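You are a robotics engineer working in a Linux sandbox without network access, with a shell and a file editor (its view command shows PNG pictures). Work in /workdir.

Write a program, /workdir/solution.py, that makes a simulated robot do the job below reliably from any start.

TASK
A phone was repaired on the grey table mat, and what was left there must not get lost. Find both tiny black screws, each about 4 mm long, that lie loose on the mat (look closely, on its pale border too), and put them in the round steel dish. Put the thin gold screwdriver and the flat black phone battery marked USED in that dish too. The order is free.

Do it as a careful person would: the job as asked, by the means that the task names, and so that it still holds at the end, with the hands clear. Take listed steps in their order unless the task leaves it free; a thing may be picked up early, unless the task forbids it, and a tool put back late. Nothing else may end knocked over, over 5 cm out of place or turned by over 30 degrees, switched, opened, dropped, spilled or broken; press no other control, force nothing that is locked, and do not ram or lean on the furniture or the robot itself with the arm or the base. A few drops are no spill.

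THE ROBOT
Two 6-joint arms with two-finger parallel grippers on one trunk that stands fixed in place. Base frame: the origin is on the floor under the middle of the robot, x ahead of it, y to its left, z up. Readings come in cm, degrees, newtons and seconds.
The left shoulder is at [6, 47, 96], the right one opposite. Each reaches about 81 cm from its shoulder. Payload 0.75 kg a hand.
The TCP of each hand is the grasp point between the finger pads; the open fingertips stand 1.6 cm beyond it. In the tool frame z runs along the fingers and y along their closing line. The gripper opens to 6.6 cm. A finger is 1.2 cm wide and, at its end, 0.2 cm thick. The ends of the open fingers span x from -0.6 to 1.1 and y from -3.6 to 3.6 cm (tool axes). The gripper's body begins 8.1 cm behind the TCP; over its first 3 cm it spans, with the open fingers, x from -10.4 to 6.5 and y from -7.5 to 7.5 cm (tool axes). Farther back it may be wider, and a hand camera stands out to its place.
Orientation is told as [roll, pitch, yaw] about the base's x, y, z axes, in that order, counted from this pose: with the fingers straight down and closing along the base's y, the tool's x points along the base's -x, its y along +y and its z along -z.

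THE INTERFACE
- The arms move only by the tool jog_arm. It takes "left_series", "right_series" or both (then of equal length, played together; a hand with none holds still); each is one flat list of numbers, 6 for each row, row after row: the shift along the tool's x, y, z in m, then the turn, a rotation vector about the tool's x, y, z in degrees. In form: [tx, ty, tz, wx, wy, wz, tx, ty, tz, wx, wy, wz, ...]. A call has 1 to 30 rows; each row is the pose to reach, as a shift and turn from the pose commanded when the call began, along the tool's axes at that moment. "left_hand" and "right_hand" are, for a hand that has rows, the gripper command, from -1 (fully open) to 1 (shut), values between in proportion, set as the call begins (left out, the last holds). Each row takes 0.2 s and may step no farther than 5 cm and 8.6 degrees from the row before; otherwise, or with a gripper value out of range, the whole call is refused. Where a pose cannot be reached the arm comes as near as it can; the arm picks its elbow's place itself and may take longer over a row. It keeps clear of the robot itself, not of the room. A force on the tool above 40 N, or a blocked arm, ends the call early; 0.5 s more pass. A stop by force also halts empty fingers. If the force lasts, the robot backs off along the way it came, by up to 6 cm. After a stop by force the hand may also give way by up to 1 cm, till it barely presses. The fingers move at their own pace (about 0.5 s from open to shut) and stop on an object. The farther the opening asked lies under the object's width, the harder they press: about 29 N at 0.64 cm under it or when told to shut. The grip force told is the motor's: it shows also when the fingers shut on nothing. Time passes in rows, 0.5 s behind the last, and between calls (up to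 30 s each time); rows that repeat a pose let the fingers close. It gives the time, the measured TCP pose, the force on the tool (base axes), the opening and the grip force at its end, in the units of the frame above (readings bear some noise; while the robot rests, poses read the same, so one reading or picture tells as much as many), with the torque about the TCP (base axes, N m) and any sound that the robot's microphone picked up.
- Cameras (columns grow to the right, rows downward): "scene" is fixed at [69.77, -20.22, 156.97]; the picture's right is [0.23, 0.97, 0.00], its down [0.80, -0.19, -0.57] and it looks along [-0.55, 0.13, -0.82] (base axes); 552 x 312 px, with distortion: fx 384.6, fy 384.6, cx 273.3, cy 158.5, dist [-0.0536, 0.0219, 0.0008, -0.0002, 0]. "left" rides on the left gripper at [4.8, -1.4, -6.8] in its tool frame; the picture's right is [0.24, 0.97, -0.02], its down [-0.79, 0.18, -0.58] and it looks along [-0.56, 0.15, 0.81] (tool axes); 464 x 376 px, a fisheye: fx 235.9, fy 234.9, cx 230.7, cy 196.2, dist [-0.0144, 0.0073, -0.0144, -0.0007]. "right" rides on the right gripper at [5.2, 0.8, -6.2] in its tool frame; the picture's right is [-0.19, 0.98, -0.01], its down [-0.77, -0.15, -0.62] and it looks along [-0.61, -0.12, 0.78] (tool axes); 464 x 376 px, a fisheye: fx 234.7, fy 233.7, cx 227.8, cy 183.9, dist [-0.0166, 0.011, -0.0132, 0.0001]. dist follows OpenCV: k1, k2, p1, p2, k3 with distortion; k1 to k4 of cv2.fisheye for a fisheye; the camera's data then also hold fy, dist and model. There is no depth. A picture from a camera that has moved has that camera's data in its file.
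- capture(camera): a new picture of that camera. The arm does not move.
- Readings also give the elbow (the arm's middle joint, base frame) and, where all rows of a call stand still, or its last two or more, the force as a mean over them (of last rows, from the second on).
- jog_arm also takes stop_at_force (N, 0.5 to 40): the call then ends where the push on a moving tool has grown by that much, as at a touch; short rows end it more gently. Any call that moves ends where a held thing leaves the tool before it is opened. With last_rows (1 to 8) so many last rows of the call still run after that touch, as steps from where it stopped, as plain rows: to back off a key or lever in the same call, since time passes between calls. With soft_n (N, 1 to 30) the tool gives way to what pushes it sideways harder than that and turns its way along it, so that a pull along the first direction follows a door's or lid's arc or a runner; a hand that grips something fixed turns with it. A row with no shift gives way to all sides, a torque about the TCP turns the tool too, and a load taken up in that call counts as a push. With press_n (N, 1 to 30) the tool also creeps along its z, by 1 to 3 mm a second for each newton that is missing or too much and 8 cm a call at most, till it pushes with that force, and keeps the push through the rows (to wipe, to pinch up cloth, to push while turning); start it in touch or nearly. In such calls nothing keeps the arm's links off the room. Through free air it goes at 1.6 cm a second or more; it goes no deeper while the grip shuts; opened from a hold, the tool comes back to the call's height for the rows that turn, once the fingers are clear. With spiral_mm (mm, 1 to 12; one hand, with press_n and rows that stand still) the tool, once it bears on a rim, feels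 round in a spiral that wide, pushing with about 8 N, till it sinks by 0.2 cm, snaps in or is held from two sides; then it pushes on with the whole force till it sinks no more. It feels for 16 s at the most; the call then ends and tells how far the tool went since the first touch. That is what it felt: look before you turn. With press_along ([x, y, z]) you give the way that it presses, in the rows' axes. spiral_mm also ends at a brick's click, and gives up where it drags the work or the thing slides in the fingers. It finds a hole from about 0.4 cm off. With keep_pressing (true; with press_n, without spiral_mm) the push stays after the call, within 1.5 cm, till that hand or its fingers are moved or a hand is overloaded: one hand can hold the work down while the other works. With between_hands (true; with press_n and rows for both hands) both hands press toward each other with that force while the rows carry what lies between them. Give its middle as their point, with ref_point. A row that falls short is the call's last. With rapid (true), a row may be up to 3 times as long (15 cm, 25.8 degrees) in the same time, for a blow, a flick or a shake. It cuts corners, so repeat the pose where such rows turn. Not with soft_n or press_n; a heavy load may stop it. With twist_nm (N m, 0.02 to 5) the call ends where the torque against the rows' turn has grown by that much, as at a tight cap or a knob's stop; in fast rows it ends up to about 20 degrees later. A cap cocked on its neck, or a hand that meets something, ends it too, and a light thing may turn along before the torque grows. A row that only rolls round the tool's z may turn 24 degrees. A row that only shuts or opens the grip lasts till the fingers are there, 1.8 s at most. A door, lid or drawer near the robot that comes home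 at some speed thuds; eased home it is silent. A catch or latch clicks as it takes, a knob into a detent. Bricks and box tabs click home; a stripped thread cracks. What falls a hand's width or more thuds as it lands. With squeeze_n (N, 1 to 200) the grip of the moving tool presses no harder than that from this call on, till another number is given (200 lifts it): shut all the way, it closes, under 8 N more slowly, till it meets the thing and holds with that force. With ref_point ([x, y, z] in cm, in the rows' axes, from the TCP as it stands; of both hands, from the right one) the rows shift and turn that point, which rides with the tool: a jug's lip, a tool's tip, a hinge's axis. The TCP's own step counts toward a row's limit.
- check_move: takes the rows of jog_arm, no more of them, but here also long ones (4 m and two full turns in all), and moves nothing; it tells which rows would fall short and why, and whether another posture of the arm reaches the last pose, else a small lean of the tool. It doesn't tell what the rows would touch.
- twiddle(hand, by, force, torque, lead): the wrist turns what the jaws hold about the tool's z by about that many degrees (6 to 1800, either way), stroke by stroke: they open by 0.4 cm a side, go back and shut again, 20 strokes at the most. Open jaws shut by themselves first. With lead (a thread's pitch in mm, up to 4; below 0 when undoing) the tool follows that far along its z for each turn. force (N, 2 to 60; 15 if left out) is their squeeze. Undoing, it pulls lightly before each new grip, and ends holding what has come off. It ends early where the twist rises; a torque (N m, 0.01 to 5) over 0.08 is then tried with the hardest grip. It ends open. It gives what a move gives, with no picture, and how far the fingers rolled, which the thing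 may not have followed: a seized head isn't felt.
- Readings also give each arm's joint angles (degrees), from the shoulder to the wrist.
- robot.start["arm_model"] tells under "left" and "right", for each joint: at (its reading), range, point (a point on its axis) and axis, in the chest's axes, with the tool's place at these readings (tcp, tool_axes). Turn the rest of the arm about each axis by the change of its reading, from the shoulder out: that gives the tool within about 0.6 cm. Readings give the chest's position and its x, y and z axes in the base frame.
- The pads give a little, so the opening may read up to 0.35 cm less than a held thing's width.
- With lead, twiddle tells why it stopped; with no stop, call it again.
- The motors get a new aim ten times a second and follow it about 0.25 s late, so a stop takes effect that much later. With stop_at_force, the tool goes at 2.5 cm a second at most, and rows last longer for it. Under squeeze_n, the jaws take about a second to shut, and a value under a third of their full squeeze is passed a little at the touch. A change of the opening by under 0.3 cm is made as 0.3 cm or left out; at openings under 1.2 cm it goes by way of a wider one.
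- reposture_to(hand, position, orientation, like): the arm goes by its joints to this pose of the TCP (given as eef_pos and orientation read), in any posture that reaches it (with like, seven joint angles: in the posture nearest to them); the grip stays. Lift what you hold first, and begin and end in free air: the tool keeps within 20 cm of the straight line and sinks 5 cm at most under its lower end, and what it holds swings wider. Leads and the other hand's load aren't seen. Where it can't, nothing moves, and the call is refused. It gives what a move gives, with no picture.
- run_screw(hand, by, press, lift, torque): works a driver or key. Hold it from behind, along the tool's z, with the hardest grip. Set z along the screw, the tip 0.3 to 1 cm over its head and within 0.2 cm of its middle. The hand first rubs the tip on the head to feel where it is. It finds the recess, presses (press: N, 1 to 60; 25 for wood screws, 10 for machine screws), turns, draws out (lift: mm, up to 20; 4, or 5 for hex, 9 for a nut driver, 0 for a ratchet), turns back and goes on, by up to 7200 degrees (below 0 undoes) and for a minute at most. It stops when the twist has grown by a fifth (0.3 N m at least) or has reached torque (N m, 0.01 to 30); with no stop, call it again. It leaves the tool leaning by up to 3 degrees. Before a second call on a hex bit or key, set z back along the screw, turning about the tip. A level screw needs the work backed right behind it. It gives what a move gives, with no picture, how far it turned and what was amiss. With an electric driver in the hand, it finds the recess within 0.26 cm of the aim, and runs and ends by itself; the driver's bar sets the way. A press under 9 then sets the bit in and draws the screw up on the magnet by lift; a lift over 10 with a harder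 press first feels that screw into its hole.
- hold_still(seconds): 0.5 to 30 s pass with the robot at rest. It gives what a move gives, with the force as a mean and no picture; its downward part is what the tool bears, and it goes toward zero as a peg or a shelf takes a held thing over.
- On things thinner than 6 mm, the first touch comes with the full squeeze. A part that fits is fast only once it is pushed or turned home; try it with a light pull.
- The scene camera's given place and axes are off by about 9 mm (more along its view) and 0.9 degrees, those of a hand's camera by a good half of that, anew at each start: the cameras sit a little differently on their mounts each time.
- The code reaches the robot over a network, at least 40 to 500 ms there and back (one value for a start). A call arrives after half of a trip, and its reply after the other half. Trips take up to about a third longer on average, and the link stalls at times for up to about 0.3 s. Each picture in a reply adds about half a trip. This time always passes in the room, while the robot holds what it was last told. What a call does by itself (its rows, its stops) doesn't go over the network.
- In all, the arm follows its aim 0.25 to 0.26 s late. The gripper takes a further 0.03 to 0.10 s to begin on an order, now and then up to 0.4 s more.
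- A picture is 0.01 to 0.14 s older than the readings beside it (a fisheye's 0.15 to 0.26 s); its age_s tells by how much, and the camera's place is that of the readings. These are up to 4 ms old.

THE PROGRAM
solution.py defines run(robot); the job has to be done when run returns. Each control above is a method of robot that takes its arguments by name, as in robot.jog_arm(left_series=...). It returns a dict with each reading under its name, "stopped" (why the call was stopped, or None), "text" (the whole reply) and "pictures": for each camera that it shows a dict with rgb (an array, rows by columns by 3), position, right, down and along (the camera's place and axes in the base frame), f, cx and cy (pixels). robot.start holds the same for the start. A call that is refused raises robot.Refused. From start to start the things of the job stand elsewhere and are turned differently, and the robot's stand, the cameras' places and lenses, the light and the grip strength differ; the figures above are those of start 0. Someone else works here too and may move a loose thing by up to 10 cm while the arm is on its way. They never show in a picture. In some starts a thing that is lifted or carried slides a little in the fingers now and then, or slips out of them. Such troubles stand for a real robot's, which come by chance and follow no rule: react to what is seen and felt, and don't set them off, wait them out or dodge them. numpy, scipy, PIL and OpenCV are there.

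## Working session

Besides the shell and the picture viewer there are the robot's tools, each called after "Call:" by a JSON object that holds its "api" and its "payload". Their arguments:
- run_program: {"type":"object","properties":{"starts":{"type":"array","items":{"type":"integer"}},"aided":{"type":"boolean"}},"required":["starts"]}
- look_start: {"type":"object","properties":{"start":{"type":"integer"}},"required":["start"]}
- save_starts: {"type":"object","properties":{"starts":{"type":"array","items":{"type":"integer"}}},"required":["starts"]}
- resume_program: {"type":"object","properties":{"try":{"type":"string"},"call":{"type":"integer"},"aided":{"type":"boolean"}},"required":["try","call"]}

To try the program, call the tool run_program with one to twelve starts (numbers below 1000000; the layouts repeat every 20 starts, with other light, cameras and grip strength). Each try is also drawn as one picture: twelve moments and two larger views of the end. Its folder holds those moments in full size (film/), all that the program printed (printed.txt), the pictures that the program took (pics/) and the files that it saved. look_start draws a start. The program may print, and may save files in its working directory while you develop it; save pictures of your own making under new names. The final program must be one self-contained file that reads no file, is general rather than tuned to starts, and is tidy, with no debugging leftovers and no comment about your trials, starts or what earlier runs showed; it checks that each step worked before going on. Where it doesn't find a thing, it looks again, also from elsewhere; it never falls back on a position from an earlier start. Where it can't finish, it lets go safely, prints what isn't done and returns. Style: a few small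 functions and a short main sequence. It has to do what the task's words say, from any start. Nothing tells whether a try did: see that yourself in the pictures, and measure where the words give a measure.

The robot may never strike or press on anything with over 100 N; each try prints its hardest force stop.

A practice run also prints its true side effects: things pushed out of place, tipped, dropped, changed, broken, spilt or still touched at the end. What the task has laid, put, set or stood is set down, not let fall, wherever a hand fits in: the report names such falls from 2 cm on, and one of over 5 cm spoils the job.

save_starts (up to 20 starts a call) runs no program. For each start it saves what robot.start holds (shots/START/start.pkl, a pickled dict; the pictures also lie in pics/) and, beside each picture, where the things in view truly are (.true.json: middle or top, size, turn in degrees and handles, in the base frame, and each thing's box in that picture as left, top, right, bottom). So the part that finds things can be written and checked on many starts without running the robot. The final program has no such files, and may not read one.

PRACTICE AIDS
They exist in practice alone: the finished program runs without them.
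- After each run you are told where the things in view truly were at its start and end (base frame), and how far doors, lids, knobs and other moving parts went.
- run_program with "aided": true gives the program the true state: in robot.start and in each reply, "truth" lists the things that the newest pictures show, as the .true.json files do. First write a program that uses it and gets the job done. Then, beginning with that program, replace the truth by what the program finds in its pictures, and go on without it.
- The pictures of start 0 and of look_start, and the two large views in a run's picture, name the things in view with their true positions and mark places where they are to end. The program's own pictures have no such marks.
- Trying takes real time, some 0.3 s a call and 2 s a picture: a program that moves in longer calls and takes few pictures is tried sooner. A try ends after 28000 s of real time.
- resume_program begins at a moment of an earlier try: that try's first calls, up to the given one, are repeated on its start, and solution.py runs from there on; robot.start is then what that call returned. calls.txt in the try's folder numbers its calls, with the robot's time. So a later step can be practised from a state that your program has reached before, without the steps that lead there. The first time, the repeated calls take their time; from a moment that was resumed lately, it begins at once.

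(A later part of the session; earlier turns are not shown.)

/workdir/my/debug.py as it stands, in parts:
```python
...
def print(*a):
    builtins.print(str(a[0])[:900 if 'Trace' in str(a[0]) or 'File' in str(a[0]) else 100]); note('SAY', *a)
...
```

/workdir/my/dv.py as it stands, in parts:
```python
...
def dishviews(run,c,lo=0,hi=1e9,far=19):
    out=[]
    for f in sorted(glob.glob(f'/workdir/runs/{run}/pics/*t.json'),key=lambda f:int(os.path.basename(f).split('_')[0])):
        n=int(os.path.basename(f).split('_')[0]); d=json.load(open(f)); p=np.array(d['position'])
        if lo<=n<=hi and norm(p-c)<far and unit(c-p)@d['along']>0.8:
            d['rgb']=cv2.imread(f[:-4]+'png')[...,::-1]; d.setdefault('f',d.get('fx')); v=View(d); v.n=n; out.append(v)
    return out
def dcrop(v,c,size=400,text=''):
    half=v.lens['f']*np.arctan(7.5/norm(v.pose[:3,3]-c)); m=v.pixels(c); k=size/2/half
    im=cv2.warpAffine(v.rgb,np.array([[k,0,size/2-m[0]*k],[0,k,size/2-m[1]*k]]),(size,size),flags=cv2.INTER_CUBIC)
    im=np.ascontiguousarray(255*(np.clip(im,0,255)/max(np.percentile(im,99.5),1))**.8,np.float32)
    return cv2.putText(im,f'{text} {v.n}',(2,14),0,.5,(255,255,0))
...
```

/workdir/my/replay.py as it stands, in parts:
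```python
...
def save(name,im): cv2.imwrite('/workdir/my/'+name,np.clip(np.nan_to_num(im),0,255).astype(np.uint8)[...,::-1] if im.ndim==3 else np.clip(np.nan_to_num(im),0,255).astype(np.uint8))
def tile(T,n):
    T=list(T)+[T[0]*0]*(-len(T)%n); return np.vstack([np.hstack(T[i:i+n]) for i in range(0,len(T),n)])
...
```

Call:
{"api": "run_program", "payload": {"starts": [112,113,114,115,116,117,118,119,120,121,122,123], "aided": false}}

```text
start 112: the program ran to its end; ended at 395 s after 256 calls; force stops 0; side effects: none; picture: runs/037_start112/film.png
truly, at the start (base frame, cm): steel parts dish middle [57.2, -49.9, 78.6], turned 59.0 degrees; precision screwdriver middle [62.6, -37.3, 76.9], turned 102.0 degrees; used phone battery middle [51.2, -64.0, 76.7], turned 154.0 degrees; table mat middle [63.9, -52.9, 76.4], turned -132.0 degrees
truly, at the end (base frame, cm): steel parts dish middle [57.2, -49.9, 78.6], turned 59.0 degrees; precision screwdriver middle [57.2, -49.6, 78.7], turned 57.0 degrees; used phone battery middle [57.6, -49.5, 78.1], turned 117.0 degrees; table mat middle [63.9, -52.9, 76.4], turned -132.0 degrees
truly, parts that move: red glasses left arm turns from 0 (shut) to 84 (open) degrees: -0 at the start, -0 to -0 on the way, -0 at the end; red glasses right arm turns from 0 (shut) to 84 (open) degrees: -0 at the start, -0 to -0 on the way, -0 at the end; black glasses left arm turns from 0 (shut) to 84 (open) degrees: -0 at the start, -0 to -0 on the way, -0 at the end; black glasses right arm turns from 0 (shut) to 84 (open) degrees: -0 at the start, -0 to -0 on the way, -0 at the end; screwdriver swivel cap turns from 0 (shut) to 360 (open) degrees: -0 at the start, -0.7 to -0 on the way, -0.7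 at the end; phone volume rocker turns from 0 (shut) to 3 (open) degrees: -0 at the start, -0 to -0 on the way, 0 at the end; phone power button slides from 0 (shut) to 1 (open) mm: -0 at the start, -0 to -0 on the way, -0 at the end; glasses case lid turns from 0 (shut) to 95 (open) degrees: -0 at the start, -0 to -0 on the way, -0 at the end
All four things are in the dish.

start 113: the program ran to its end; ended at 468 s after 313 calls; force stops 0; side effects: none; picture: runs/037_start113/film.png
truly, at the start (base frame, cm): steel parts dish middle [42.0, -4.2, 78.9], turned -60.0 degrees; precision screwdriver middle [35.0, 11.6, 77.3], turned -176.0 degrees; used phone battery middle [28.2, -20.4, 77.1], turned -134.0 degrees; table mat middle [45.7, 1.9, 76.8], turned -92.0 degrees; red glasses middle [44.9, 22.9, 78.8], turned -61.0 degrees; red glasses left arm middle [45.4, 22.7, 77.5], turned to -0.0 degrees (shut 0.0, open 84.0); red glasses right arm middle [45.1, 23.5, 77.3], turned to -0.0 degrees (shut 0.0, open 84.0); black glasses middle [52.1, 21.2, 78.7], turned -47.0 degrees; green phone middle [57.2, -1.6, 77.4], turned 176.0 degrees; black glasses left arm middle [52.7, 21.1, 77.5], turned to -0.0 degrees (shut 0.0, open 84.0); black glasses right arm middle [52.3, 21.9, 77.3], turned to -0.0 degrees (shut 0.0, open 84.0)
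truly, at the end (base frame, cm): steel parts dish middle [42.0, -4.2, 78.9], turned -59.0 degrees; precision screwdriver middle [42.3, -2.0, 79.0], turned -85.0 degrees; used phone battery middle [42.1, -3.4, 78.4], turned 140.0 degrees; red glasses middle [44.9, 22.9, 78.8], turned -61.0 degrees; red glasses right arm middle [45.1, 23.5, 77.3], turned to -0.0 degrees (shut 0.0, open 84.0); red glasses left arm middle [45.4, 22.7, 77.5], turned to -0.0 degrees (shut 0.0, open 84.0); black glasses middle [52.1, 21.2, 78.7], turned -47.0 degrees; black glasses right arm middle [52.3, 21.9, 77.3], turned to -0.0 degrees (shut 0.0, open 84.0); black glasses left arm middle [52.7, 21.1, 77.5], turned to -0.0 degrees (shut 0.0, open 84.0)
truly, parts that move: red glasses left arm turns from 0 (shut) to 84 (open) degrees: -0 at the start, -0 to -0 on the way, -0 at the end; red glasses right arm turns from 0 (shut) to 84 (open) degrees: -0 at the start, -0 to -0 on the way, -0 at the end; black glasses left arm turns from 0 (shut) to 84 (open) degrees: -0 at the start, -0 to -0 on the way, -0 at the end; black glasses right arm turns from 0 (shut) to 84 (open) degrees: -0 at the start, -0 to -0 on the way, -0 at the end; screwdriver swivel cap turns from 0 (shut) to 360 (open) degrees: -0 at the start, -2.7 to 0.5 on the way, 0.5 at the end; phone volume rocker turns from 0 (shut) to 3 (open) degrees: -0 at the start, -0 to -0 on the way, 0 at the end; phone power button slides from 0 (shut) to 1 (open) mm: -0 at the start, -0 to -0 on the way, -0 at the end; glasses case lid turns from 0 (shut) to 95 (open) degrees: -0 at the start, -0 to -0 on the way, -0 at the end
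All four things are in the dish.

start 114: the program ran to its end; ended at 581 s after 307 calls; force stops 0; side effects: none; picture: runs/037_start114/film.png
truly, at the start (base frame, cm): steel parts dish middle [39.6, 5.4, 78.3], turned -136.0 degrees; precision screwdriver middle [38.7, 16.2, 76.6], turned -71.0 degrees; used phone battery middle [41.0, -11.6, 76.3], turned 77.0 degrees; red glasses middle [46.8, 30.1, 78.1], turned -54.0 degrees; table mat middle [50.1, 9.4, 76.1], turned -85.0 degrees; red glasses left arm middle [47.3, 30.0, 76.8], turned to -0.0 degrees (shut 0.0, open 84.0); red glasses right arm middle [47.0, 30.8, 76.6], turned to -0.0 degrees (shut 0.0, open 84.0); black glasses middle [54.2, 29.2, 78.1], turned -41.0 degrees; black glasses left arm middle [54.8, 29.3, 76.8], turned to -0.0 degrees (shut 0.0, open 84.0); black glasses right arm middle [54.3, 30.0, 76.6], turned to -0.0 degrees (shut 0.0, open 84.0); green phone middle [62.0, 7.3, 76.7], turned -177.0 degrees
truly, at the end (base frame, cm): steel parts dish middle [39.6, 5.4, 78.3], turned -135.0 degrees; precision screwdriver middle [40.0, 5.3, 78.4], turned -141.0 degrees; used phone battery middle [39.6, 6.1, 77.8], turned 148.0 degrees; red glasses middle [46.8, 30.1, 78.1], turned -54.0 degrees; red glasses right arm middle [47.0, 30.8, 76.6], turned to -0.0 degrees (shut 0.0, open 84.0); red glasses left arm middle [47.3, 30.0, 76.8], turned to -0.0 degrees (shut 0.0, open 84.0); black glasses middle [54.2, 29.2, 78.1], turned -41.0 degrees; black glasses right arm middle [54.3, 30.0, 76.6], turned to -0.0 degrees (shut 0.0, open 84.0); black glasses left arm middle [54.8, 29.3, 76.8], turned to -0.0 degrees (shut 0.0, open 84.0)
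truly, parts that move: red glasses left arm turns from 0 (shut) to 84 (open) degrees: -0 at the start, -0 to -0 on the way, -0 at the end; red glasses right arm turns from 0 (shut) to 84 (open) degrees: -0 at the start, -0 to -0 on the way, -0 at the end; black glasses left arm turns from 0 (shut) to 84 (open) degrees: -0 at the start, -0 to -0 on the way, -0 at the end; black glasses right arm turns from 0 (shut) to 84 (open) degrees: -0 at the start, -0 to -0 on the way, -0 at the end; screwdriver swivel cap turns from 0 (shut) to 360 (open) degrees: -0 at the start, -1.3 to -0 on the way, -1.3 at the end; phone volume rocker turns from 0 (shut) to 3 (open) degrees: 0 at the start, 0 to 0 on the way, 0 at the end; glasses case lid turns from 0 (shut) to 95 (open) degrees: -0 at the start, -0 to -0 on the way, -0 at the end
the screw is neither felt in the pads nor seen to leave the mat
All four things are in the dish.

start 115: the program ran to its end; ended at 589 s after 374 calls; force stops 0; side effects: none; picture: runs/037_start115/film.png
truly, at the start (base frame, cm): steel parts dish middle [50.8, -59.1, 78.6], turned -86.0 degrees; precision screwdriver middle [64.5, -44.2, 76.7], turned -136.0 degrees; used phone battery middle [40.9, -72.2, 76.5], turned -125.0 degrees
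truly, at the end (base frame, cm): steel parts dish middle [50.8, -59.2, 78.6], turned -85.0 degrees; precision screwdriver middle [51.3, -58.2, 78.2], turned -105.0 degrees; used phone battery middle [50.1, -61.6, 78.0], turned -110.0 degrees
truly, parts that move: black glasses left arm turns from 0 (shut) to 84 (open) degrees: -0 at the start, -0 to -0 on the way, -0 at the end; screwdriver swivel cap turns from 0 (shut) to 360 (open) degrees: -0 at the start, -0 to -0 on the way, -0 at the end; red glasses left arm turns from 0 (shut) to 84 (open) degrees: -0 at the start, -0 to -0 on the way, -0 at the end; red glasses right arm turns from 0 (shut) to 84 (open) degrees: -0 at the start, -0 to -0 on the way, -0 at the end; black glasses right arm turns from 0 (shut) to 84 (open) degrees: -0 at the start, -0 to -0 on the way, -0 at the end; phone volume rocker turns from 0 (shut) to 3 (open) degrees: 0 at the start, 0 to 0 on the way, 0 at the end; phone power button slides from 0 (shut) to 1 (open) mm: -0 at the start, -0 to -0 on the way, -0 at the end; spray button slides from 0 (shut) to 5 (open) mm: -0 at the start, -0 to -0 on the way, -0 at the end
the right hand has lost what it held
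the right hand has lost what it held
the screwdriver is no longer where it was seen
All four things are in the dish.

start 116: the program ran to its end; ended at 503 s after 329 calls; force stops 0; side effects: none; picture: runs/037_start116/film.png
truly, at the start (base frame, cm): steel parts dish middle [50.1, 54.9, 78.9], turned 53.0 degrees; precision screwdriver middle [40.7, 63.7, 77.0], turned 175.0 degrees; used phone battery middle [64.8, 51.6, 76.8], turned -31.0 degrees
truly, at the end (base frame, cm): steel parts dish middle [47.9, 55.3, 78.9], turned 53.0 degrees; precision screwdriver middle [47.3, 55.4, 78.9], turned 71.0 degrees; used phone battery middle [48.8, 55.1, 78.3], turned -79.0 degrees; screwdriver swivel cap middle [52.5, 53.6, 78.9], turned to -0.1 degrees (shut 0.0, open 360.0); table mat middle [56.1, 65.8, 76.5], turned -46.0 degrees
truly, parts that move: red glasses left arm turns from 0 (shut) to 84 (open) degrees: -0 at the start, -0 to -0 on the way, -0 at the end; red glasses right arm turns from 0 (shut) to 84 (open) degrees: -0 at the start, -0 to -0 on the way, -0 at the end; black glasses right arm turns from 0 (shut) to 84 (open) degrees: -0 at the start, -0 to -0 on the way, -0 at the end; black glasses left arm turns from 0 (shut) to 84 (open) degrees: -0 at the start, -0 to -0 on the way, -0 at the end; glasses case lid turns from 0 (shut) to 95 (open) degrees: -0 at the start, -0 to -0 on the way, -0 at the end; screwdriver swivel cap turns from 0 (shut) to 360 (open) degrees: 0 at the start, -0.1 to 0 on the way, -0.1 at the end; phone volume rocker turns from 0 (shut) to 3 (open) degrees: -0 at the start, -0 to -0 on the way, 0 at the end; phone power button slides from 0 (shut) to 1 (open) mm: -0 at the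 start, -0 to -0 on the way, -0 at the end
the left hand has lost what it held
All four things are in the dish.

start 117: the program ran to its end; ended at 453 s after 239 calls; force stops 0; side effects: none; picture: runs/037_start117/film.png
truly, at the start (base frame, cm): steel parts dish middle [41.9, -2.9, 78.8], turned -117.0 degrees; precision screwdriver middle [35.1, 16.8, 77.2], turned 64.0 degrees; used phone battery middle [43.1, -19.2, 76.9], turned 10.0 degrees; screwdriver swivel cap middle [40.0, 14.4, 77.2], turned to 0.0 degrees (shut 0.0, open 360.0); table mat middle [48.1, 7.4, 76.7], turned -85.0 degrees; red glasses middle [44.9, 28.2, 78.6], turned -54.0 degrees; red glasses left arm middle [45.4, 28.0, 77.4], turned to -0.0 degrees (shut 0.0, open 84.0); red glasses right arm middle [45.0, 28.8, 77.2], turned to -0.0 degrees (shut 0.0, open 84.0); black glasses middle [52.3, 27.2, 78.6], turned -41.0 degrees; black glasses left arm middle [52.9, 27.3, 77.3], turned to -0.0 degrees (shut 0.0, open 84.0); black glasses right arm middle [52.4, 27.9, 77.2], turned to -0.0 degrees (shut 0.0, open 84.0); green phone middle [59.9, 5.2, 77.3], turned -177.0 degrees
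truly, at the end (base frame, cm): steel parts dish middle [41.9, -2.9, 78.8], turned -117.0 degrees; precision screwdriver middle [40.5, -1.3, 78.9], turned -55.0 degrees; used phone battery middle [40.5, -1.5, 78.3], turned -40.0 degrees; red glasses middle [44.9, 28.2, 78.6], turned -54.0 degrees; red glasses right arm middle [45.0, 28.8, 77.2], turned to -0.0 degrees (shut 0.0, open 84.0); red glasses left arm middle [45.4, 28.0, 77.4], turned to -0.0 degrees (shut 0.0, open 84.0)
truly, parts that move: screwdriver swivel cap turns from 0 (shut) to 360 (open) degrees: 0 at the start, 0 to 0 on the way, 0 at the end; red glasses left arm turns from 0 (shut) to 84 (open) degrees: -0 at the start, -0 to -0 on the way, -0 at the end; red glasses right arm turns from 0 (shut) to 84 (open) degrees: -0 at the start, -0 to -0 on the way, -0 at the end; black glasses left arm turns from 0 (shut) to 84 (open) degrees: -0 at the start, -0 to -0 on the way, -0 at the end; black glasses right arm turns from 0 (shut) to 84 (open) degrees: -0 at the start, -0 to -0 on the way, -0 at the end; glasses case lid turns from 0 (shut) to 95 (open) degrees: -0 at the start, -0 to -0 on the way, -0 at the end; phone power button slides from 0 (shut) to 1 (open) mm: -0 at the start, -0 to -0 on the way, -0 at the end; phone volume rocker turns from 0 (shut) to 3 (open) degrees: 0 at the start, 0 to 0 on the way, 0 at the end
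All four things are in the dish.

start 118: the program ran to its end; ended at 681 s after 426 calls; force stops 0; side effects: none; picture: runs/037_start118/film.png
truly, at the start (base frame, cm): steel parts dish middle [47.4, -7.7, 79.1], turned -5.0 degrees; precision screwdriver middle [39.2, 9.0, 77.5], turned 138.0 degrees; used phone battery middle [36.3, -22.6, 77.3], turned 21.0 degrees; table mat middle [49.3, -1.2, 77.0], turned -96.0 degrees; red glasses middle [50.2, 19.8, 79.0], turned -65.0 degrees; red glasses left arm middle [50.6, 19.6, 77.7], turned to -0.0 degrees (shut 0.0, open 84.0); red glasses right arm middle [50.4, 20.4, 77.6], turned to -0.0 degrees (shut 0.0, open 84.0); black glasses middle [57.2, 17.5, 79.0], turned -52.0 degrees; green phone middle [60.5, -5.6, 77.6], turned 172.0 degrees; black glasses left arm middle [57.8, 17.4, 77.7], turned to -0.0 degrees (shut 0.0, open 84.0); black glasses right arm middle [57.4, 18.2, 77.6], turned to -0.0 degrees (shut 0.0, open 84.0)
truly, at the end (base frame, cm): steel parts dish middle [48.2, -5.7, 79.1], turned -11.0 degrees; precision screwdriver middle [48.6, -3.6, 79.2], turned -82.0 degrees; used phone battery middle [48.1, -4.9, 78.6], turned -46.0 degrees; red glasses middle [50.2, 19.8, 79.0], turned -65.0 degrees; red glasses right arm middle [50.4, 20.4, 77.6], turned to -0.0 degrees (shut 0.0, open 84.0); red glasses left arm middle [50.6, 19.6, 77.7], turned to -0.0 degrees (shut 0.0, open 84.0)
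truly, parts that move: red glasses left arm turns from 0 (shut) to 84 (open) degrees: -0 at the start, -0 to -0 on the way, -0 at the end; red glasses right arm turns from 0 (shut) to 84 (open) degrees: -0 at the start, -0 to -0 on the way, -0 at the end; black glasses left arm turns from 0 (shut) to 84 (open) degrees: -0 at the start, -0 to -0 on the way, -0 at the end; black glasses right arm turns from 0 (shut) to 84 (open) degrees: -0 at the start, -0 to -0 on the way, -0 at the end; screwdriver swivel cap turns from 0 (shut) to 360 (open) degrees: -0 at the start, -13.3 to 0.1 on the way, -9.7 at the end; phone volume rocker turns from 0 (shut) to 3 (open) degrees: 0 at the start, 0 to 0 on the way, 0 at the end; phone power button slides from 0 (shut) to 1 (open) mm: -0 at the start, -0 to -0 on the way, -0 at the end; glasses case lid turns from 0 (shut) to 95 (open) degrees: -0 at the start, -0 to -0 on the way, -0 at the end
the right hand has lost what it held
the battery was not found
All four things are in the dish.

start 119: the program ran to its end; ended at 546 s after 348 calls; force stops 0; side effects: none; picture: runs/037_start119/film.png
truly, at the start (base frame, cm): tiny screw middle [25.1, -25.8, 78.1], turned -179.0 degrees; steel parts dish middle [40.8, -6.9, 80.0], turned 14.0 degrees; precision screwdriver middle [35.5, 8.6, 78.3], turned -24.0 degrees; used phone battery middle [32.0, -24.9, 78.1], turned -33.0 degrees; screwdriver swivel cap middle [33.3, 3.6, 78.3], turned to -0.0 degrees (shut 0.0, open 360.0); table mat middle [45.6, -0.7, 77.8], turned -95.0 degrees; red glasses middle [46.0, 20.3, 79.9], turned -64.0 degrees; red glasses left arm middle [46.5, 20.1, 78.6], turned to -0.0 degrees (shut 0.0, open 84.0);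 red glasses right arm middle [46.3, 20.9, 78.4], turned to -0.0 degrees (shut 0.0, open 84.0); black glasses middle [53.1, 18.1, 79.8], turned -51.0 degrees; green phone middle [56.9, -4.9, 78.4], turned 173.0 degrees; black glasses left arm middle [53.7, 18.0, 78.5], turned to -0.0 degrees (shut 0.0, open 84.0); black glasses right arm middle [53.4, 18.8, 78.4], turned to -0.0 degrees (shut 0.0, open 84.0); black pry stick middle [69.6, -11.1, 78.1], turned -97.0 degrees
truly, at the end (base frame, cm): steel parts dish middle [40.8, -6.9, 80.0], turned 15.0 degrees; precision screwdriver middle [41.4, -5.2, 80.0], turned 91.0 degrees; used phone battery middle [41.2, -6.3, 79.5], turned -41.0 degrees; red glasses middle [46.0, 20.3, 79.9], turned -64.0 degrees; red glasses right arm middle [46.3, 20.9, 78.4], turned to -0.0 degrees (shut 0.0, open 84.0); red glasses left arm middle [46.5, 20.1, 78.6], turned to -0.0 degrees (shut 0.0, open 84.0)
truly, parts that move: screwdriver swivel cap turns from 0 (shut) to 360 (open) degrees: -0 at the start, -0 to 3.5 on the way, 3.5 at the end; red glasses left arm turns from 0 (shut) to 84 (open) degrees: -0 at the start, -0 to -0 on the way, -0 at the end; red glasses right arm turns from 0 (shut) to 84 (open) degrees: -0 at the start, -0 to -0 on the way, -0 at the end; black glasses left arm turns from 0 (shut) to 84 (open) degrees: -0 at the start, -0 to -0 on the way, -0 at the end; black glasses right arm turns from 0 (shut) to 84 (open) degrees: -0 at the start, -0 to -0 on the way, -0 at the end; glasses case lid turns from 0 (shut) to 95 (open) degrees: -0 at the start, -0 to -0 on the way, -0 at the end; phone volume rocker turns from 0 (shut) to 3 (open) degrees: -0 at the start, -0 to -0 on the way, 0 at the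 end; phone power button slides from 0 (shut) to 1 (open) mm: -0 at the start, -0 to -0 on the way, -0 at the end
the left hand has lost what it held
the left hand has lost what it held
All four things are in the dish.

start 120: the program ran to its end; ended at 660 s after 362 calls; force stops 0; side effects: none; picture: runs/037_start120/film.png
truly, at the start (base frame, cm): steel parts dish middle [34.0, -8.2, 79.1], turned -139.0 degrees; precision screwdriver middle [35.7, 12.3, 77.2], turned 28.0 degrees; used phone battery middle [40.3, -24.0, 77.0], turned 77.0 degrees; screwdriver swivel cap middle [38.3, 7.5, 77.2], turned to 0.0 degrees (shut 0.0, open 360.0); table mat middle [44.2, 1.0, 76.7], turned -94.0 degrees; red glasses middle [44.3, 22.0, 78.7], turned -63.0 degrees; red glasses left arm middle [44.7, 21.8, 77.4], turned to -0.0 degrees (shut 0.0, open 84.0); red glasses right arm middle [44.5, 22.6, 77.2], turned to -0.0 degrees (shut 0.0, open 84.0); black glasses middle [51.4, 19.9, 78.6], turned -50.0 degrees; green phone middle [55.5, -3.0, 77.3], turned 174.0 degrees; black glasses left arm middle [52.0, 19.8, 77.4], turned to -0.0 degrees (shut 0.0, open 84.0); black glasses right arm middle [51.6, 20.6, 77.2], turned to -0.0 degrees (shut 0.0, open 84.0); charging plug middle [68.6, -29.1, 77.0], turned 30.0 degrees; black pry stick middle [68.8, -8.8, 76.9], turned -108.0 degrees
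truly, at the end (base frame, cm): steel parts dish middle [34.1, -8.0, 79.1], turned -139.0 degrees; precision screwdriver middle [34.5, -7.7, 79.1], turned -92.0 degrees; used phone battery middle [34.3, -6.7, 78.5], turned -6.0 degrees; red glasses middle [44.3, 22.0, 78.7], turned -63.0 degrees; red glasses right arm middle [44.6, 22.6, 77.2], turned to -0.0 degrees (shut 0.0, open 84.0); red glasses left arm middle [44.8, 21.8, 77.4], turned to -0.0 degrees (shut 0.0, open 84.0); black glasses middle [51.5, 19.9, 78.6], turned -50.0 degrees; black glasses right arm middle [51.7, 20.6, 77.2], turned to -0.0 degrees (shut 0.0, open 84.0)
truly, parts that move: screwdriver swivel cap turns from 0 (shut) to 360 (open) degrees: 0 at the start, -5.2 to 0 on the way, -2 at the end; red glasses left arm turns from 0 (shut) to 84 (open) degrees: -0 at the start, -0 to -0 on the way, -0 at the end; red glasses right arm turns from 0 (shut) to 84 (open) degrees: -0 at the start, -0 to -0 on the way, -0 at the end; black glasses left arm turns from 0 (shut) to 84 (open) degrees: -0 at the start, -0 to -0 on the way, -0 at the end; black glasses right arm turns from 0 (shut) to 84 (open) degrees: -0 at the start, -0 to -0 on the way, -0 at the end; glasses case lid turns from 0 (shut) to 95 (open) degrees: -0 at the start, -0 to -0 on the way, -0 at the end; phone volume rocker turns from 0 (shut) to 3 (open) degrees: 0 at the start, 0 to 0 on the way, 0 at the end; phone power button slides from 0 (shut) to 1 (open) mm: -0 at the start, -0 to -0 on the way, -0 at the end
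the right hand has lost what it held
the right hand has lost what it held
All four things are in the dish.

start 121: the program ran to its end; ended at 388 s after 238 calls; force stops 0; side effects: none; picture: runs/037_start121/film.png
truly, at the start (base frame, cm): steel parts dish middle [36.3, 1.0, 79.0], turned 40.0 degrees; precision screwdriver middle [34.7, 17.1, 77.4], turned 128.0 degrees; used phone battery middle [33.9, -13.4, 77.2], turned 161.0 degrees; table mat middle [44.1, 4.8, 76.9], turned -92.0 degrees; screwdriver swivel cap middle [39.0, 20.5, 77.4], turned to -0.0 degrees (shut 0.0, open 360.0); red glasses middle [43.4, 25.8, 78.8], turned -61.0 degrees; red glasses left arm middle [43.9, 25.6, 77.6], turned to -0.0 degrees (shut 0.0, open 84.0); green phone middle [55.6, 1.2, 77.5], turned 176.0 degrees; red glasses right arm middle [43.7, 26.4, 77.4], turned to -0.0 degrees (shut 0.0, open 84.0); black glasses middle [50.7, 24.0, 78.8], turned -48.0 degrees; black glasses left arm middle [51.2, 23.9, 77.6], turned to -0.0 degrees (shut 0.0, open 84.0); black glasses right arm middle [50.8, 24.7, 77.5], turned to -0.0 degrees (shut 0.0, open 84.0); charging plug middle [72.5, -25.2, 77.1], turned 64.0 degrees; black pry stick middle [71.5, -4.6, 77.1], turned -85.0 degrees
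truly, at the end (base frame, cm): steel parts dish middle [36.3, 1.1, 79.0], turned 40.0 degrees; precision screwdriver middle [35.3, 2.1, 79.1], turned 33.0 degrees; used phone battery middle [35.7, 1.0, 78.5], turned 148.0 degrees; red glasses middle [43.4, 25.8, 78.8], turned -61.0 degrees; red glasses right arm middle [43.7, 26.4, 77.4], turned to -0.0 degrees (shut 0.0, open 84.0); red glasses left arm middle [43.9, 25.6, 77.6], turned to -0.0 degrees (shut 0.0, open 84.0); black glasses middle [50.7, 24.0, 78.8], turned -48.0 degrees; black glasses right arm middle [50.8, 24.7, 77.5], turned to -0.0 degrees (shut 0.0, open 84.0); black glasses left arm middle [51.2, 23.9, 77.6], turned to -0.0 degrees (shut 0.0, open 84.0)
truly, parts that move: screwdriver swivel cap turns from 0 (shut) to 360 (open) degrees: -0 at the start, -0.1 to -0 on the way, -0.1 at the end; red glasses left arm turns from 0 (shut) to 84 (open) degrees: -0 at the start, -0 to -0 on the way, -0 at the end; red glasses right arm turns from 0 (shut) to 84 (open) degrees: -0 at the start, -0 to -0 on the way, -0 at the end; black glasses left arm turns from 0 (shut) to 84 (open) degrees: -0 at the start, -0 to -0 on the way, -0 at the end; black glasses right arm turns from 0 (shut) to 84 (open) degrees: -0 at the start, -0 to -0 on the way, -0 at the end; phone volume rocker turns from 0 (shut) to 3 (open) degrees: 0 at the start, 0 to 0 on the way, 0 at the end; glasses case lid turns from 0 (shut) to 95 (open) degrees: -0 at the start, -0 to -0 on the way, -0 at the end; phone power button slides from 0 (shut) to 1 (open) mm: -0 at the start, -0 to -0 on the way, -0 at the end
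All four things are in the dish.

start 122: the program ran to its end; ended at 419 s after 290 calls; force stops 0; side effects: none; picture: runs/037_start122/film.png
truly, at the start (base frame, cm): steel parts dish middle [44.9, -9.3, 79.3], turned 141.0 degrees; precision screwdriver middle [38.5, 12.9, 77.4], turned -57.0 degrees; used phone battery middle [34.2, -24.6, 77.2], turned 88.0 degrees; screwdriver swivel cap middle [33.9, 9.9, 77.4], turned to -0.0 degrees (shut 0.0, open 360.0); table mat middle [49.4, 1.5, 76.9], turned -95.0 degrees; red glasses middle [49.7, 22.5, 78.9], turned -64.0 degrees; red glasses left arm middle [50.1, 22.3, 77.6], turned to -0.0 degrees (shut 0.0, open 84.0); red glasses right arm middle [49.9, 23.1, 77.5], turned to -0.0 degrees (shut 0.0, open 84.0); black glasses middle [56.8, 20.3, 78.9], turned -51.0 degrees; black glasses left arm middle [57.4, 20.3, 77.6], turned to -0.0 degrees (shut 0.0, open 84.0); black glasses right arm middle [57.0, 21.1, 77.5], turned to -0.0 degrees (shut 0.0, open 84.0); green phone middle [60.7, -2.6, 77.5], turned 173.0 degrees
truly, at the end (base frame, cm): steel parts dish middle [44.9, -9.3, 79.3], turned 141.0 degrees; precision screwdriver middle [43.6, -9.5, 79.3], turned 153.0 degrees; used phone battery middle [45.5, -9.3, 78.7], turned 105.0 degrees; red glasses middle [49.7, 22.5, 78.9], turned -64.0 degrees; red glasses right arm middle [49.9, 23.1, 77.5], turned to -0.0 degrees (shut 0.0, open 84.0); red glasses left arm middle [50.1, 22.2, 77.6], turned to -0.0 degrees (shut 0.0, open 84.0)
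truly, parts that move: screwdriver swivel cap turns from 0 (shut) to 360 (open) degrees: -0 at the start, -1.4 to 7.5 on the way, 4 at the end; red glasses left arm turns from 0 (shut) to 84 (open) degrees: -0 at the start, -0 to -0 on the way, -0 at the end; red glasses right arm turns from 0 (shut) to 84 (open) degrees: -0 at the start, -0 to -0 on the way, -0 at the end; black glasses left arm turns from 0 (shut) to 84 (open) degrees: -0 at the start, -0 to -0 on the way, -0 at the end; black glasses right arm turns from 0 (shut) to 84 (open) degrees: -0 at the start, -0 to -0 on the way, -0 at the end; phone power button slides from 0 (shut) to 1 (open) mm: -0 at the start, -0 to -0 on the way, -0 at the end; phone volume rocker turns from 0 (shut) to 3 (open) degrees: 0 at the start, 0 to 0 on the way, 0 at the end; glasses case lid turns from 0 (shut) to 95 (open) degrees: -0 at the start, -0 to -0 on the way, -0 at the end
the screwdriver is no longer where it was seen
All four things are in the dish.

start 123: the program ran to its end; ended at 493 s after 282 calls; force stops 0; side effects: none; picture: runs/037_start123/film.png
truly, at the start (base frame, cm): steel parts dish middle [38.4, 3.4, 78.8], turned 93.0 degrees; precision screwdriver middle [30.5, 21.4, 77.0], turned 10.0 degrees; used phone battery middle [43.8, -10.5, 76.8], turned -6.0 degrees; screwdriver swivel cap middle [31.5, 16.0, 77.0], turned to -0.0 degrees (shut 0.0, open 360.0); table mat middle [41.0, 12.4, 76.5], turned -89.0 degrees; green phone middle [52.7, 9.5, 77.1], turned 179.0 degrees; red glasses middle [39.2, 33.4, 78.4], turned -58.0 degrees; red glasses left arm middle [39.6, 33.2, 77.2], turned to -0.0 degrees (shut 0.0, open 84.0); black glasses middle [46.5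, 31.9, 78.5], turned -45.0 degrees; red glasses right arm middle [39.3, 34.0, 77.1], turned to -0.0 degrees (shut 0.0, open 84.0); black glasses left arm middle [47.1, 32.0, 77.2], turned to -0.0 degrees (shut 0.0, open 84.0); black glasses right arm middle [46.6, 32.7, 77.1], turned to -0.0 degrees (shut 0.0, open 84.0); black pry stick middle [68.8, 2.2, 76.8], turned -93.0 degrees; white sim card middle [71.9, 12.6, 76.5], turned -29.0 degrees
truly, at the end (base frame, cm): steel parts dish middle [38.4, 3.4, 78.8], turned 92.0 degrees; precision screwdriver middle [38.1, 3.8, 78.8], turned 37.0 degrees; used phone battery middle [39.3, 2.9, 78.2], turned -32.0 degrees; red glasses middle [39.2, 33.4, 78.4], turned -58.0 degrees; red glasses right arm middle [39.3, 33.9, 77.1], turned to -0.0 degrees (shut 0.0, open 84.0); red glasses left arm middle [39.6, 33.2, 77.2], turned to -0.0 degrees (shut 0.0, open 84.0); black glasses middle [46.5, 31.9, 78.5], turned -45.0 degrees; black glasses right arm middle [46.6, 32.7, 77.1], turned to -0.0 degrees (shut 0.0, open 84.0); black glasses left arm middle [47.1, 31.9, 77.2], turned to -0.0 degrees (shut 0.0, open 84.0); glasses case lid middle [63.5, 51.5, 79.7], turned to -0.0 degrees (shut 0.0, open 95.0); glasses case middle [63.6, 51.5, 77.4], turned -89.0 degrees
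truly, parts that move: screwdriver swivel cap turns from 0 (shut) to 360 (open) degrees: -0 at the start, -0.3 to -0 on the way, -0.3 at the end; red glasses left arm turns from 0 (shut) to 84 (open) degrees: -0 at the start, -0 to -0 on the way, -0 at the end; red glasses right arm turns from 0 (shut) to 84 (open) degrees: -0 at the start, -0 to -0 on the way, -0 at the end; black glasses left arm turns from 0 (shut) to 84 (open) degrees: -0 at the start, -0 to -0 on the way, -0 at the end; black glasses right arm turns from 0 (shut) to 84 (open) degrees: -0 at the start, -0 to -0 on the way, -0 at the end; glasses case lid turns from 0 (shut) to 95 (open) degrees: -0 at the start, -0 to -0 on the way, -0 at the end; phone volume rocker turns from 0 (shut) to 3 (open) degrees: -0 at the start, -0 to -0 on the way, 0 at the end; phone power button slides from 0 (shut) to 1 (open) mm: -0 at the start, -0 to -0 on the way, -0 at the end
the battery is no longer where it was seen
All four things are in the dish.
```

```bash
cd /workdir/my && cat dv.py && cat > v37.py <<'EOF'
from dv import *
D={112:[57.2,-49.9,78.6],113:[42.0,-4.2,78.9],114:[39.6,5.4,78.3],115:[50.8,-59.2,78.6],116:[47.9,55.3,78.9],117:[41.9,-2.9,78.8],118:[48.2,-5.7,79.1],119:[40.8,-6.9,80.0],120:[34.1,-8.0,79.1],121:[36.3,1.1,79.0],122:[44.9,-9.3,79.3],123:[38.4,3.4,78.8]}
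S=[int(a) for a in sys.argv[1:]]
T=[]
for s in S:
    c=np.array(D[s])-[0,0,.7]
    V=dishviews(f'037_start{s}',c,far=19)
    print(s,len(V))
    T+= [dcrop(v,c,400,str(s)) for v in V[-4:]]
save('a.png',tile(T,4))
EOF
python v37.py 112 113 114
```

```text
"""dv.py RUN x y z first last: crops of the dish from the pictures that look at it from close by"""
from replay import *
import sys,json,os
def dishviews(run,c,lo=0,hi=1e9,far=19):
    out=[]
    for f in sorted(glob.glob(f'/workdir/runs/{run}/pics/*t.json'),key=lambda f:int(os.path.basename(f).split('_')[0])):
        n=int(os.path.basename(f).split('_')[0]); d=json.load(open(f)); p=np.array(d['position'])
        if lo<=n<=hi and norm(p-c)<far and unit(c-p)@d['along']>0.8:
            d['rgb']=cv2.imread(f[:-4]+'png')[...,::-1]; d.setdefault('f',d.get('fx')); v=View(d); v.n=n; out.append(v)
    return out
def dcrop(v,c,size=400,text=''):
    half=v.lens['f']*np.arctan(7.5/norm(v.pose[:3,3]-c)); m=v.pixels(c); k=size/2/half
    im=cv2.warpAffine(v.rgb,np.array([[k,0,size/2-m[0]*k],[0,k,size/2-m[1]*k]]),(size,size),flags=cv2.INTER_CUBIC)
    im=np.ascontiguousarray(255*(np.clip(im,0,255)/max(np.percentile(im,99.5),1))**.8,np.float32)
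    return cv2.putText(im,f'{text} {v.n}',(2,14),0,.5,(255,255,0))
if __name__=='__main__':
    c=np.array(sys.argv[2:5],float); V=dishviews(sys.argv[1],c,int(sys.argv[5]),int(sys.argv[6])); print([v.n for v in V])
    save('a.png',tile([dcrop(v,c) for v in V[-9:]],3))
112 12
113 17
114 13
```

View /workdir/my/a.png

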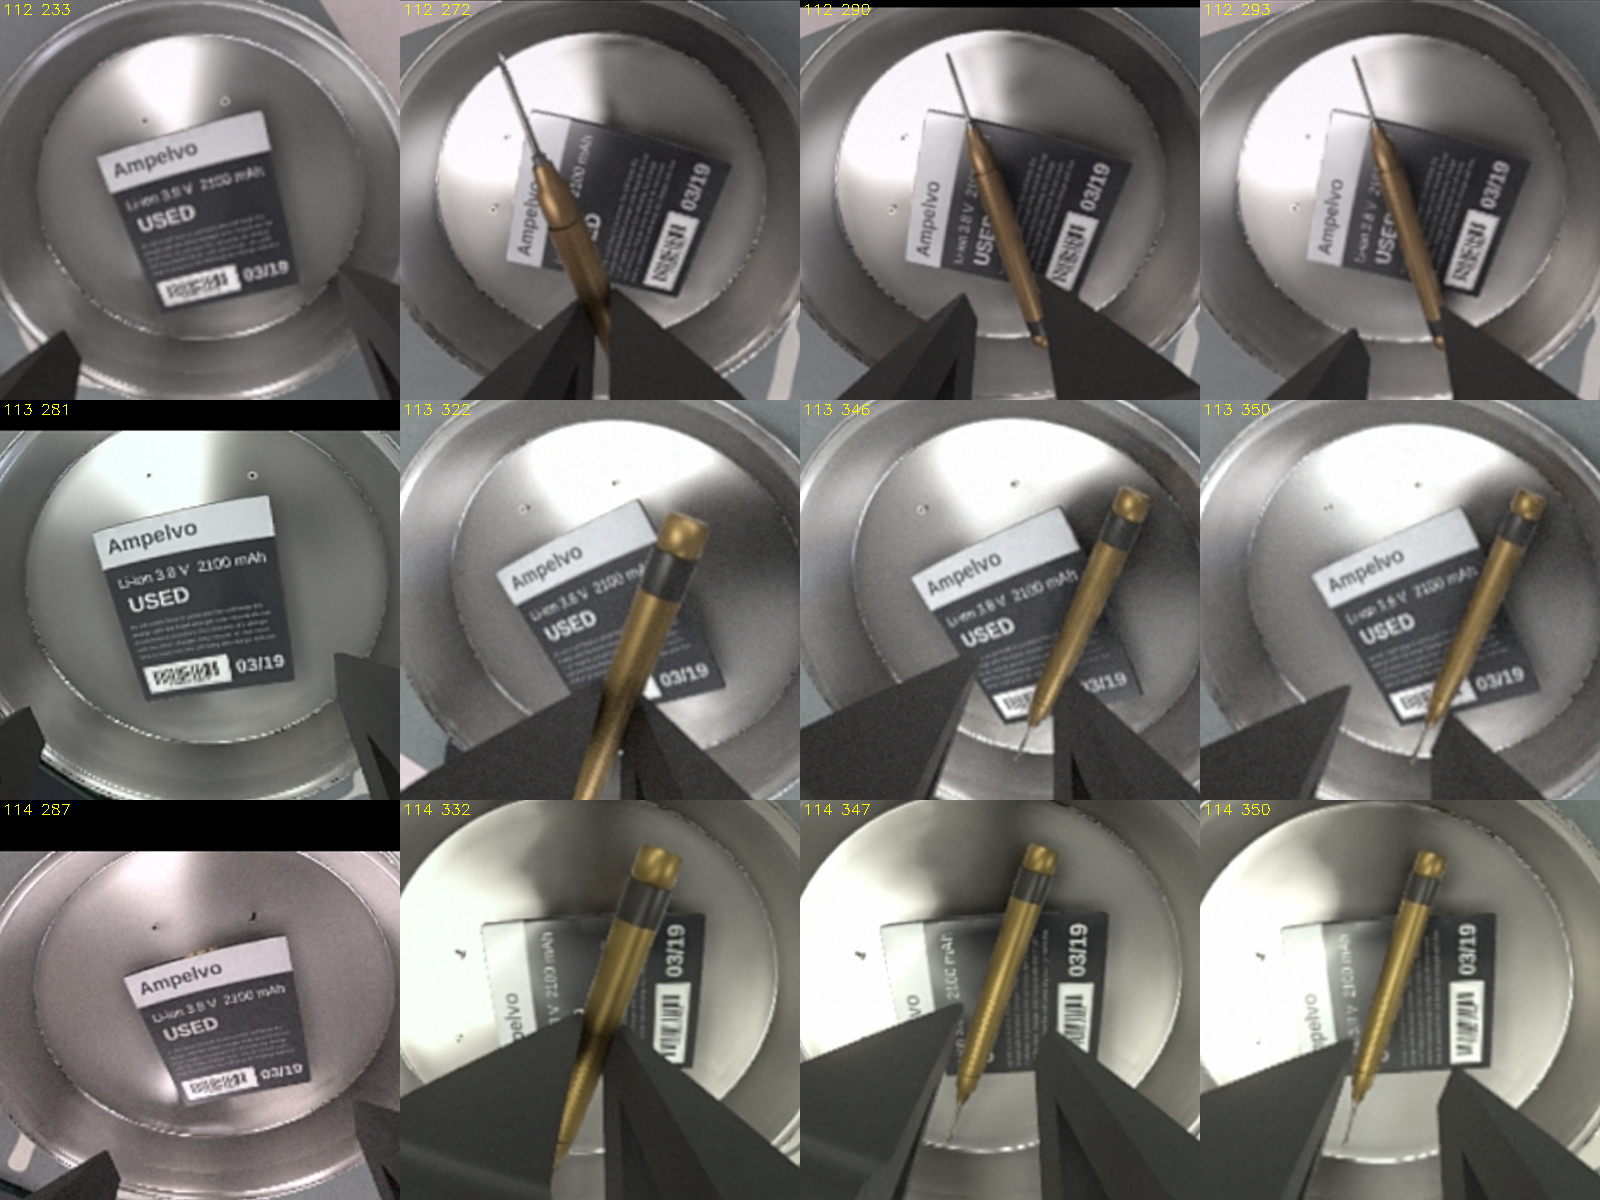

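```bash
cd /workdir/my && python v37.py 115 116 117 && cp a.png a1.png && python v37.py 118 119 120 && cp a.png a2.png && python v37.py 121 122 123 && cp a.png a3.png
```

```text
115 14
116 13
117 12
118 13
119 12
120 16
121 12
122 14
123 12
```

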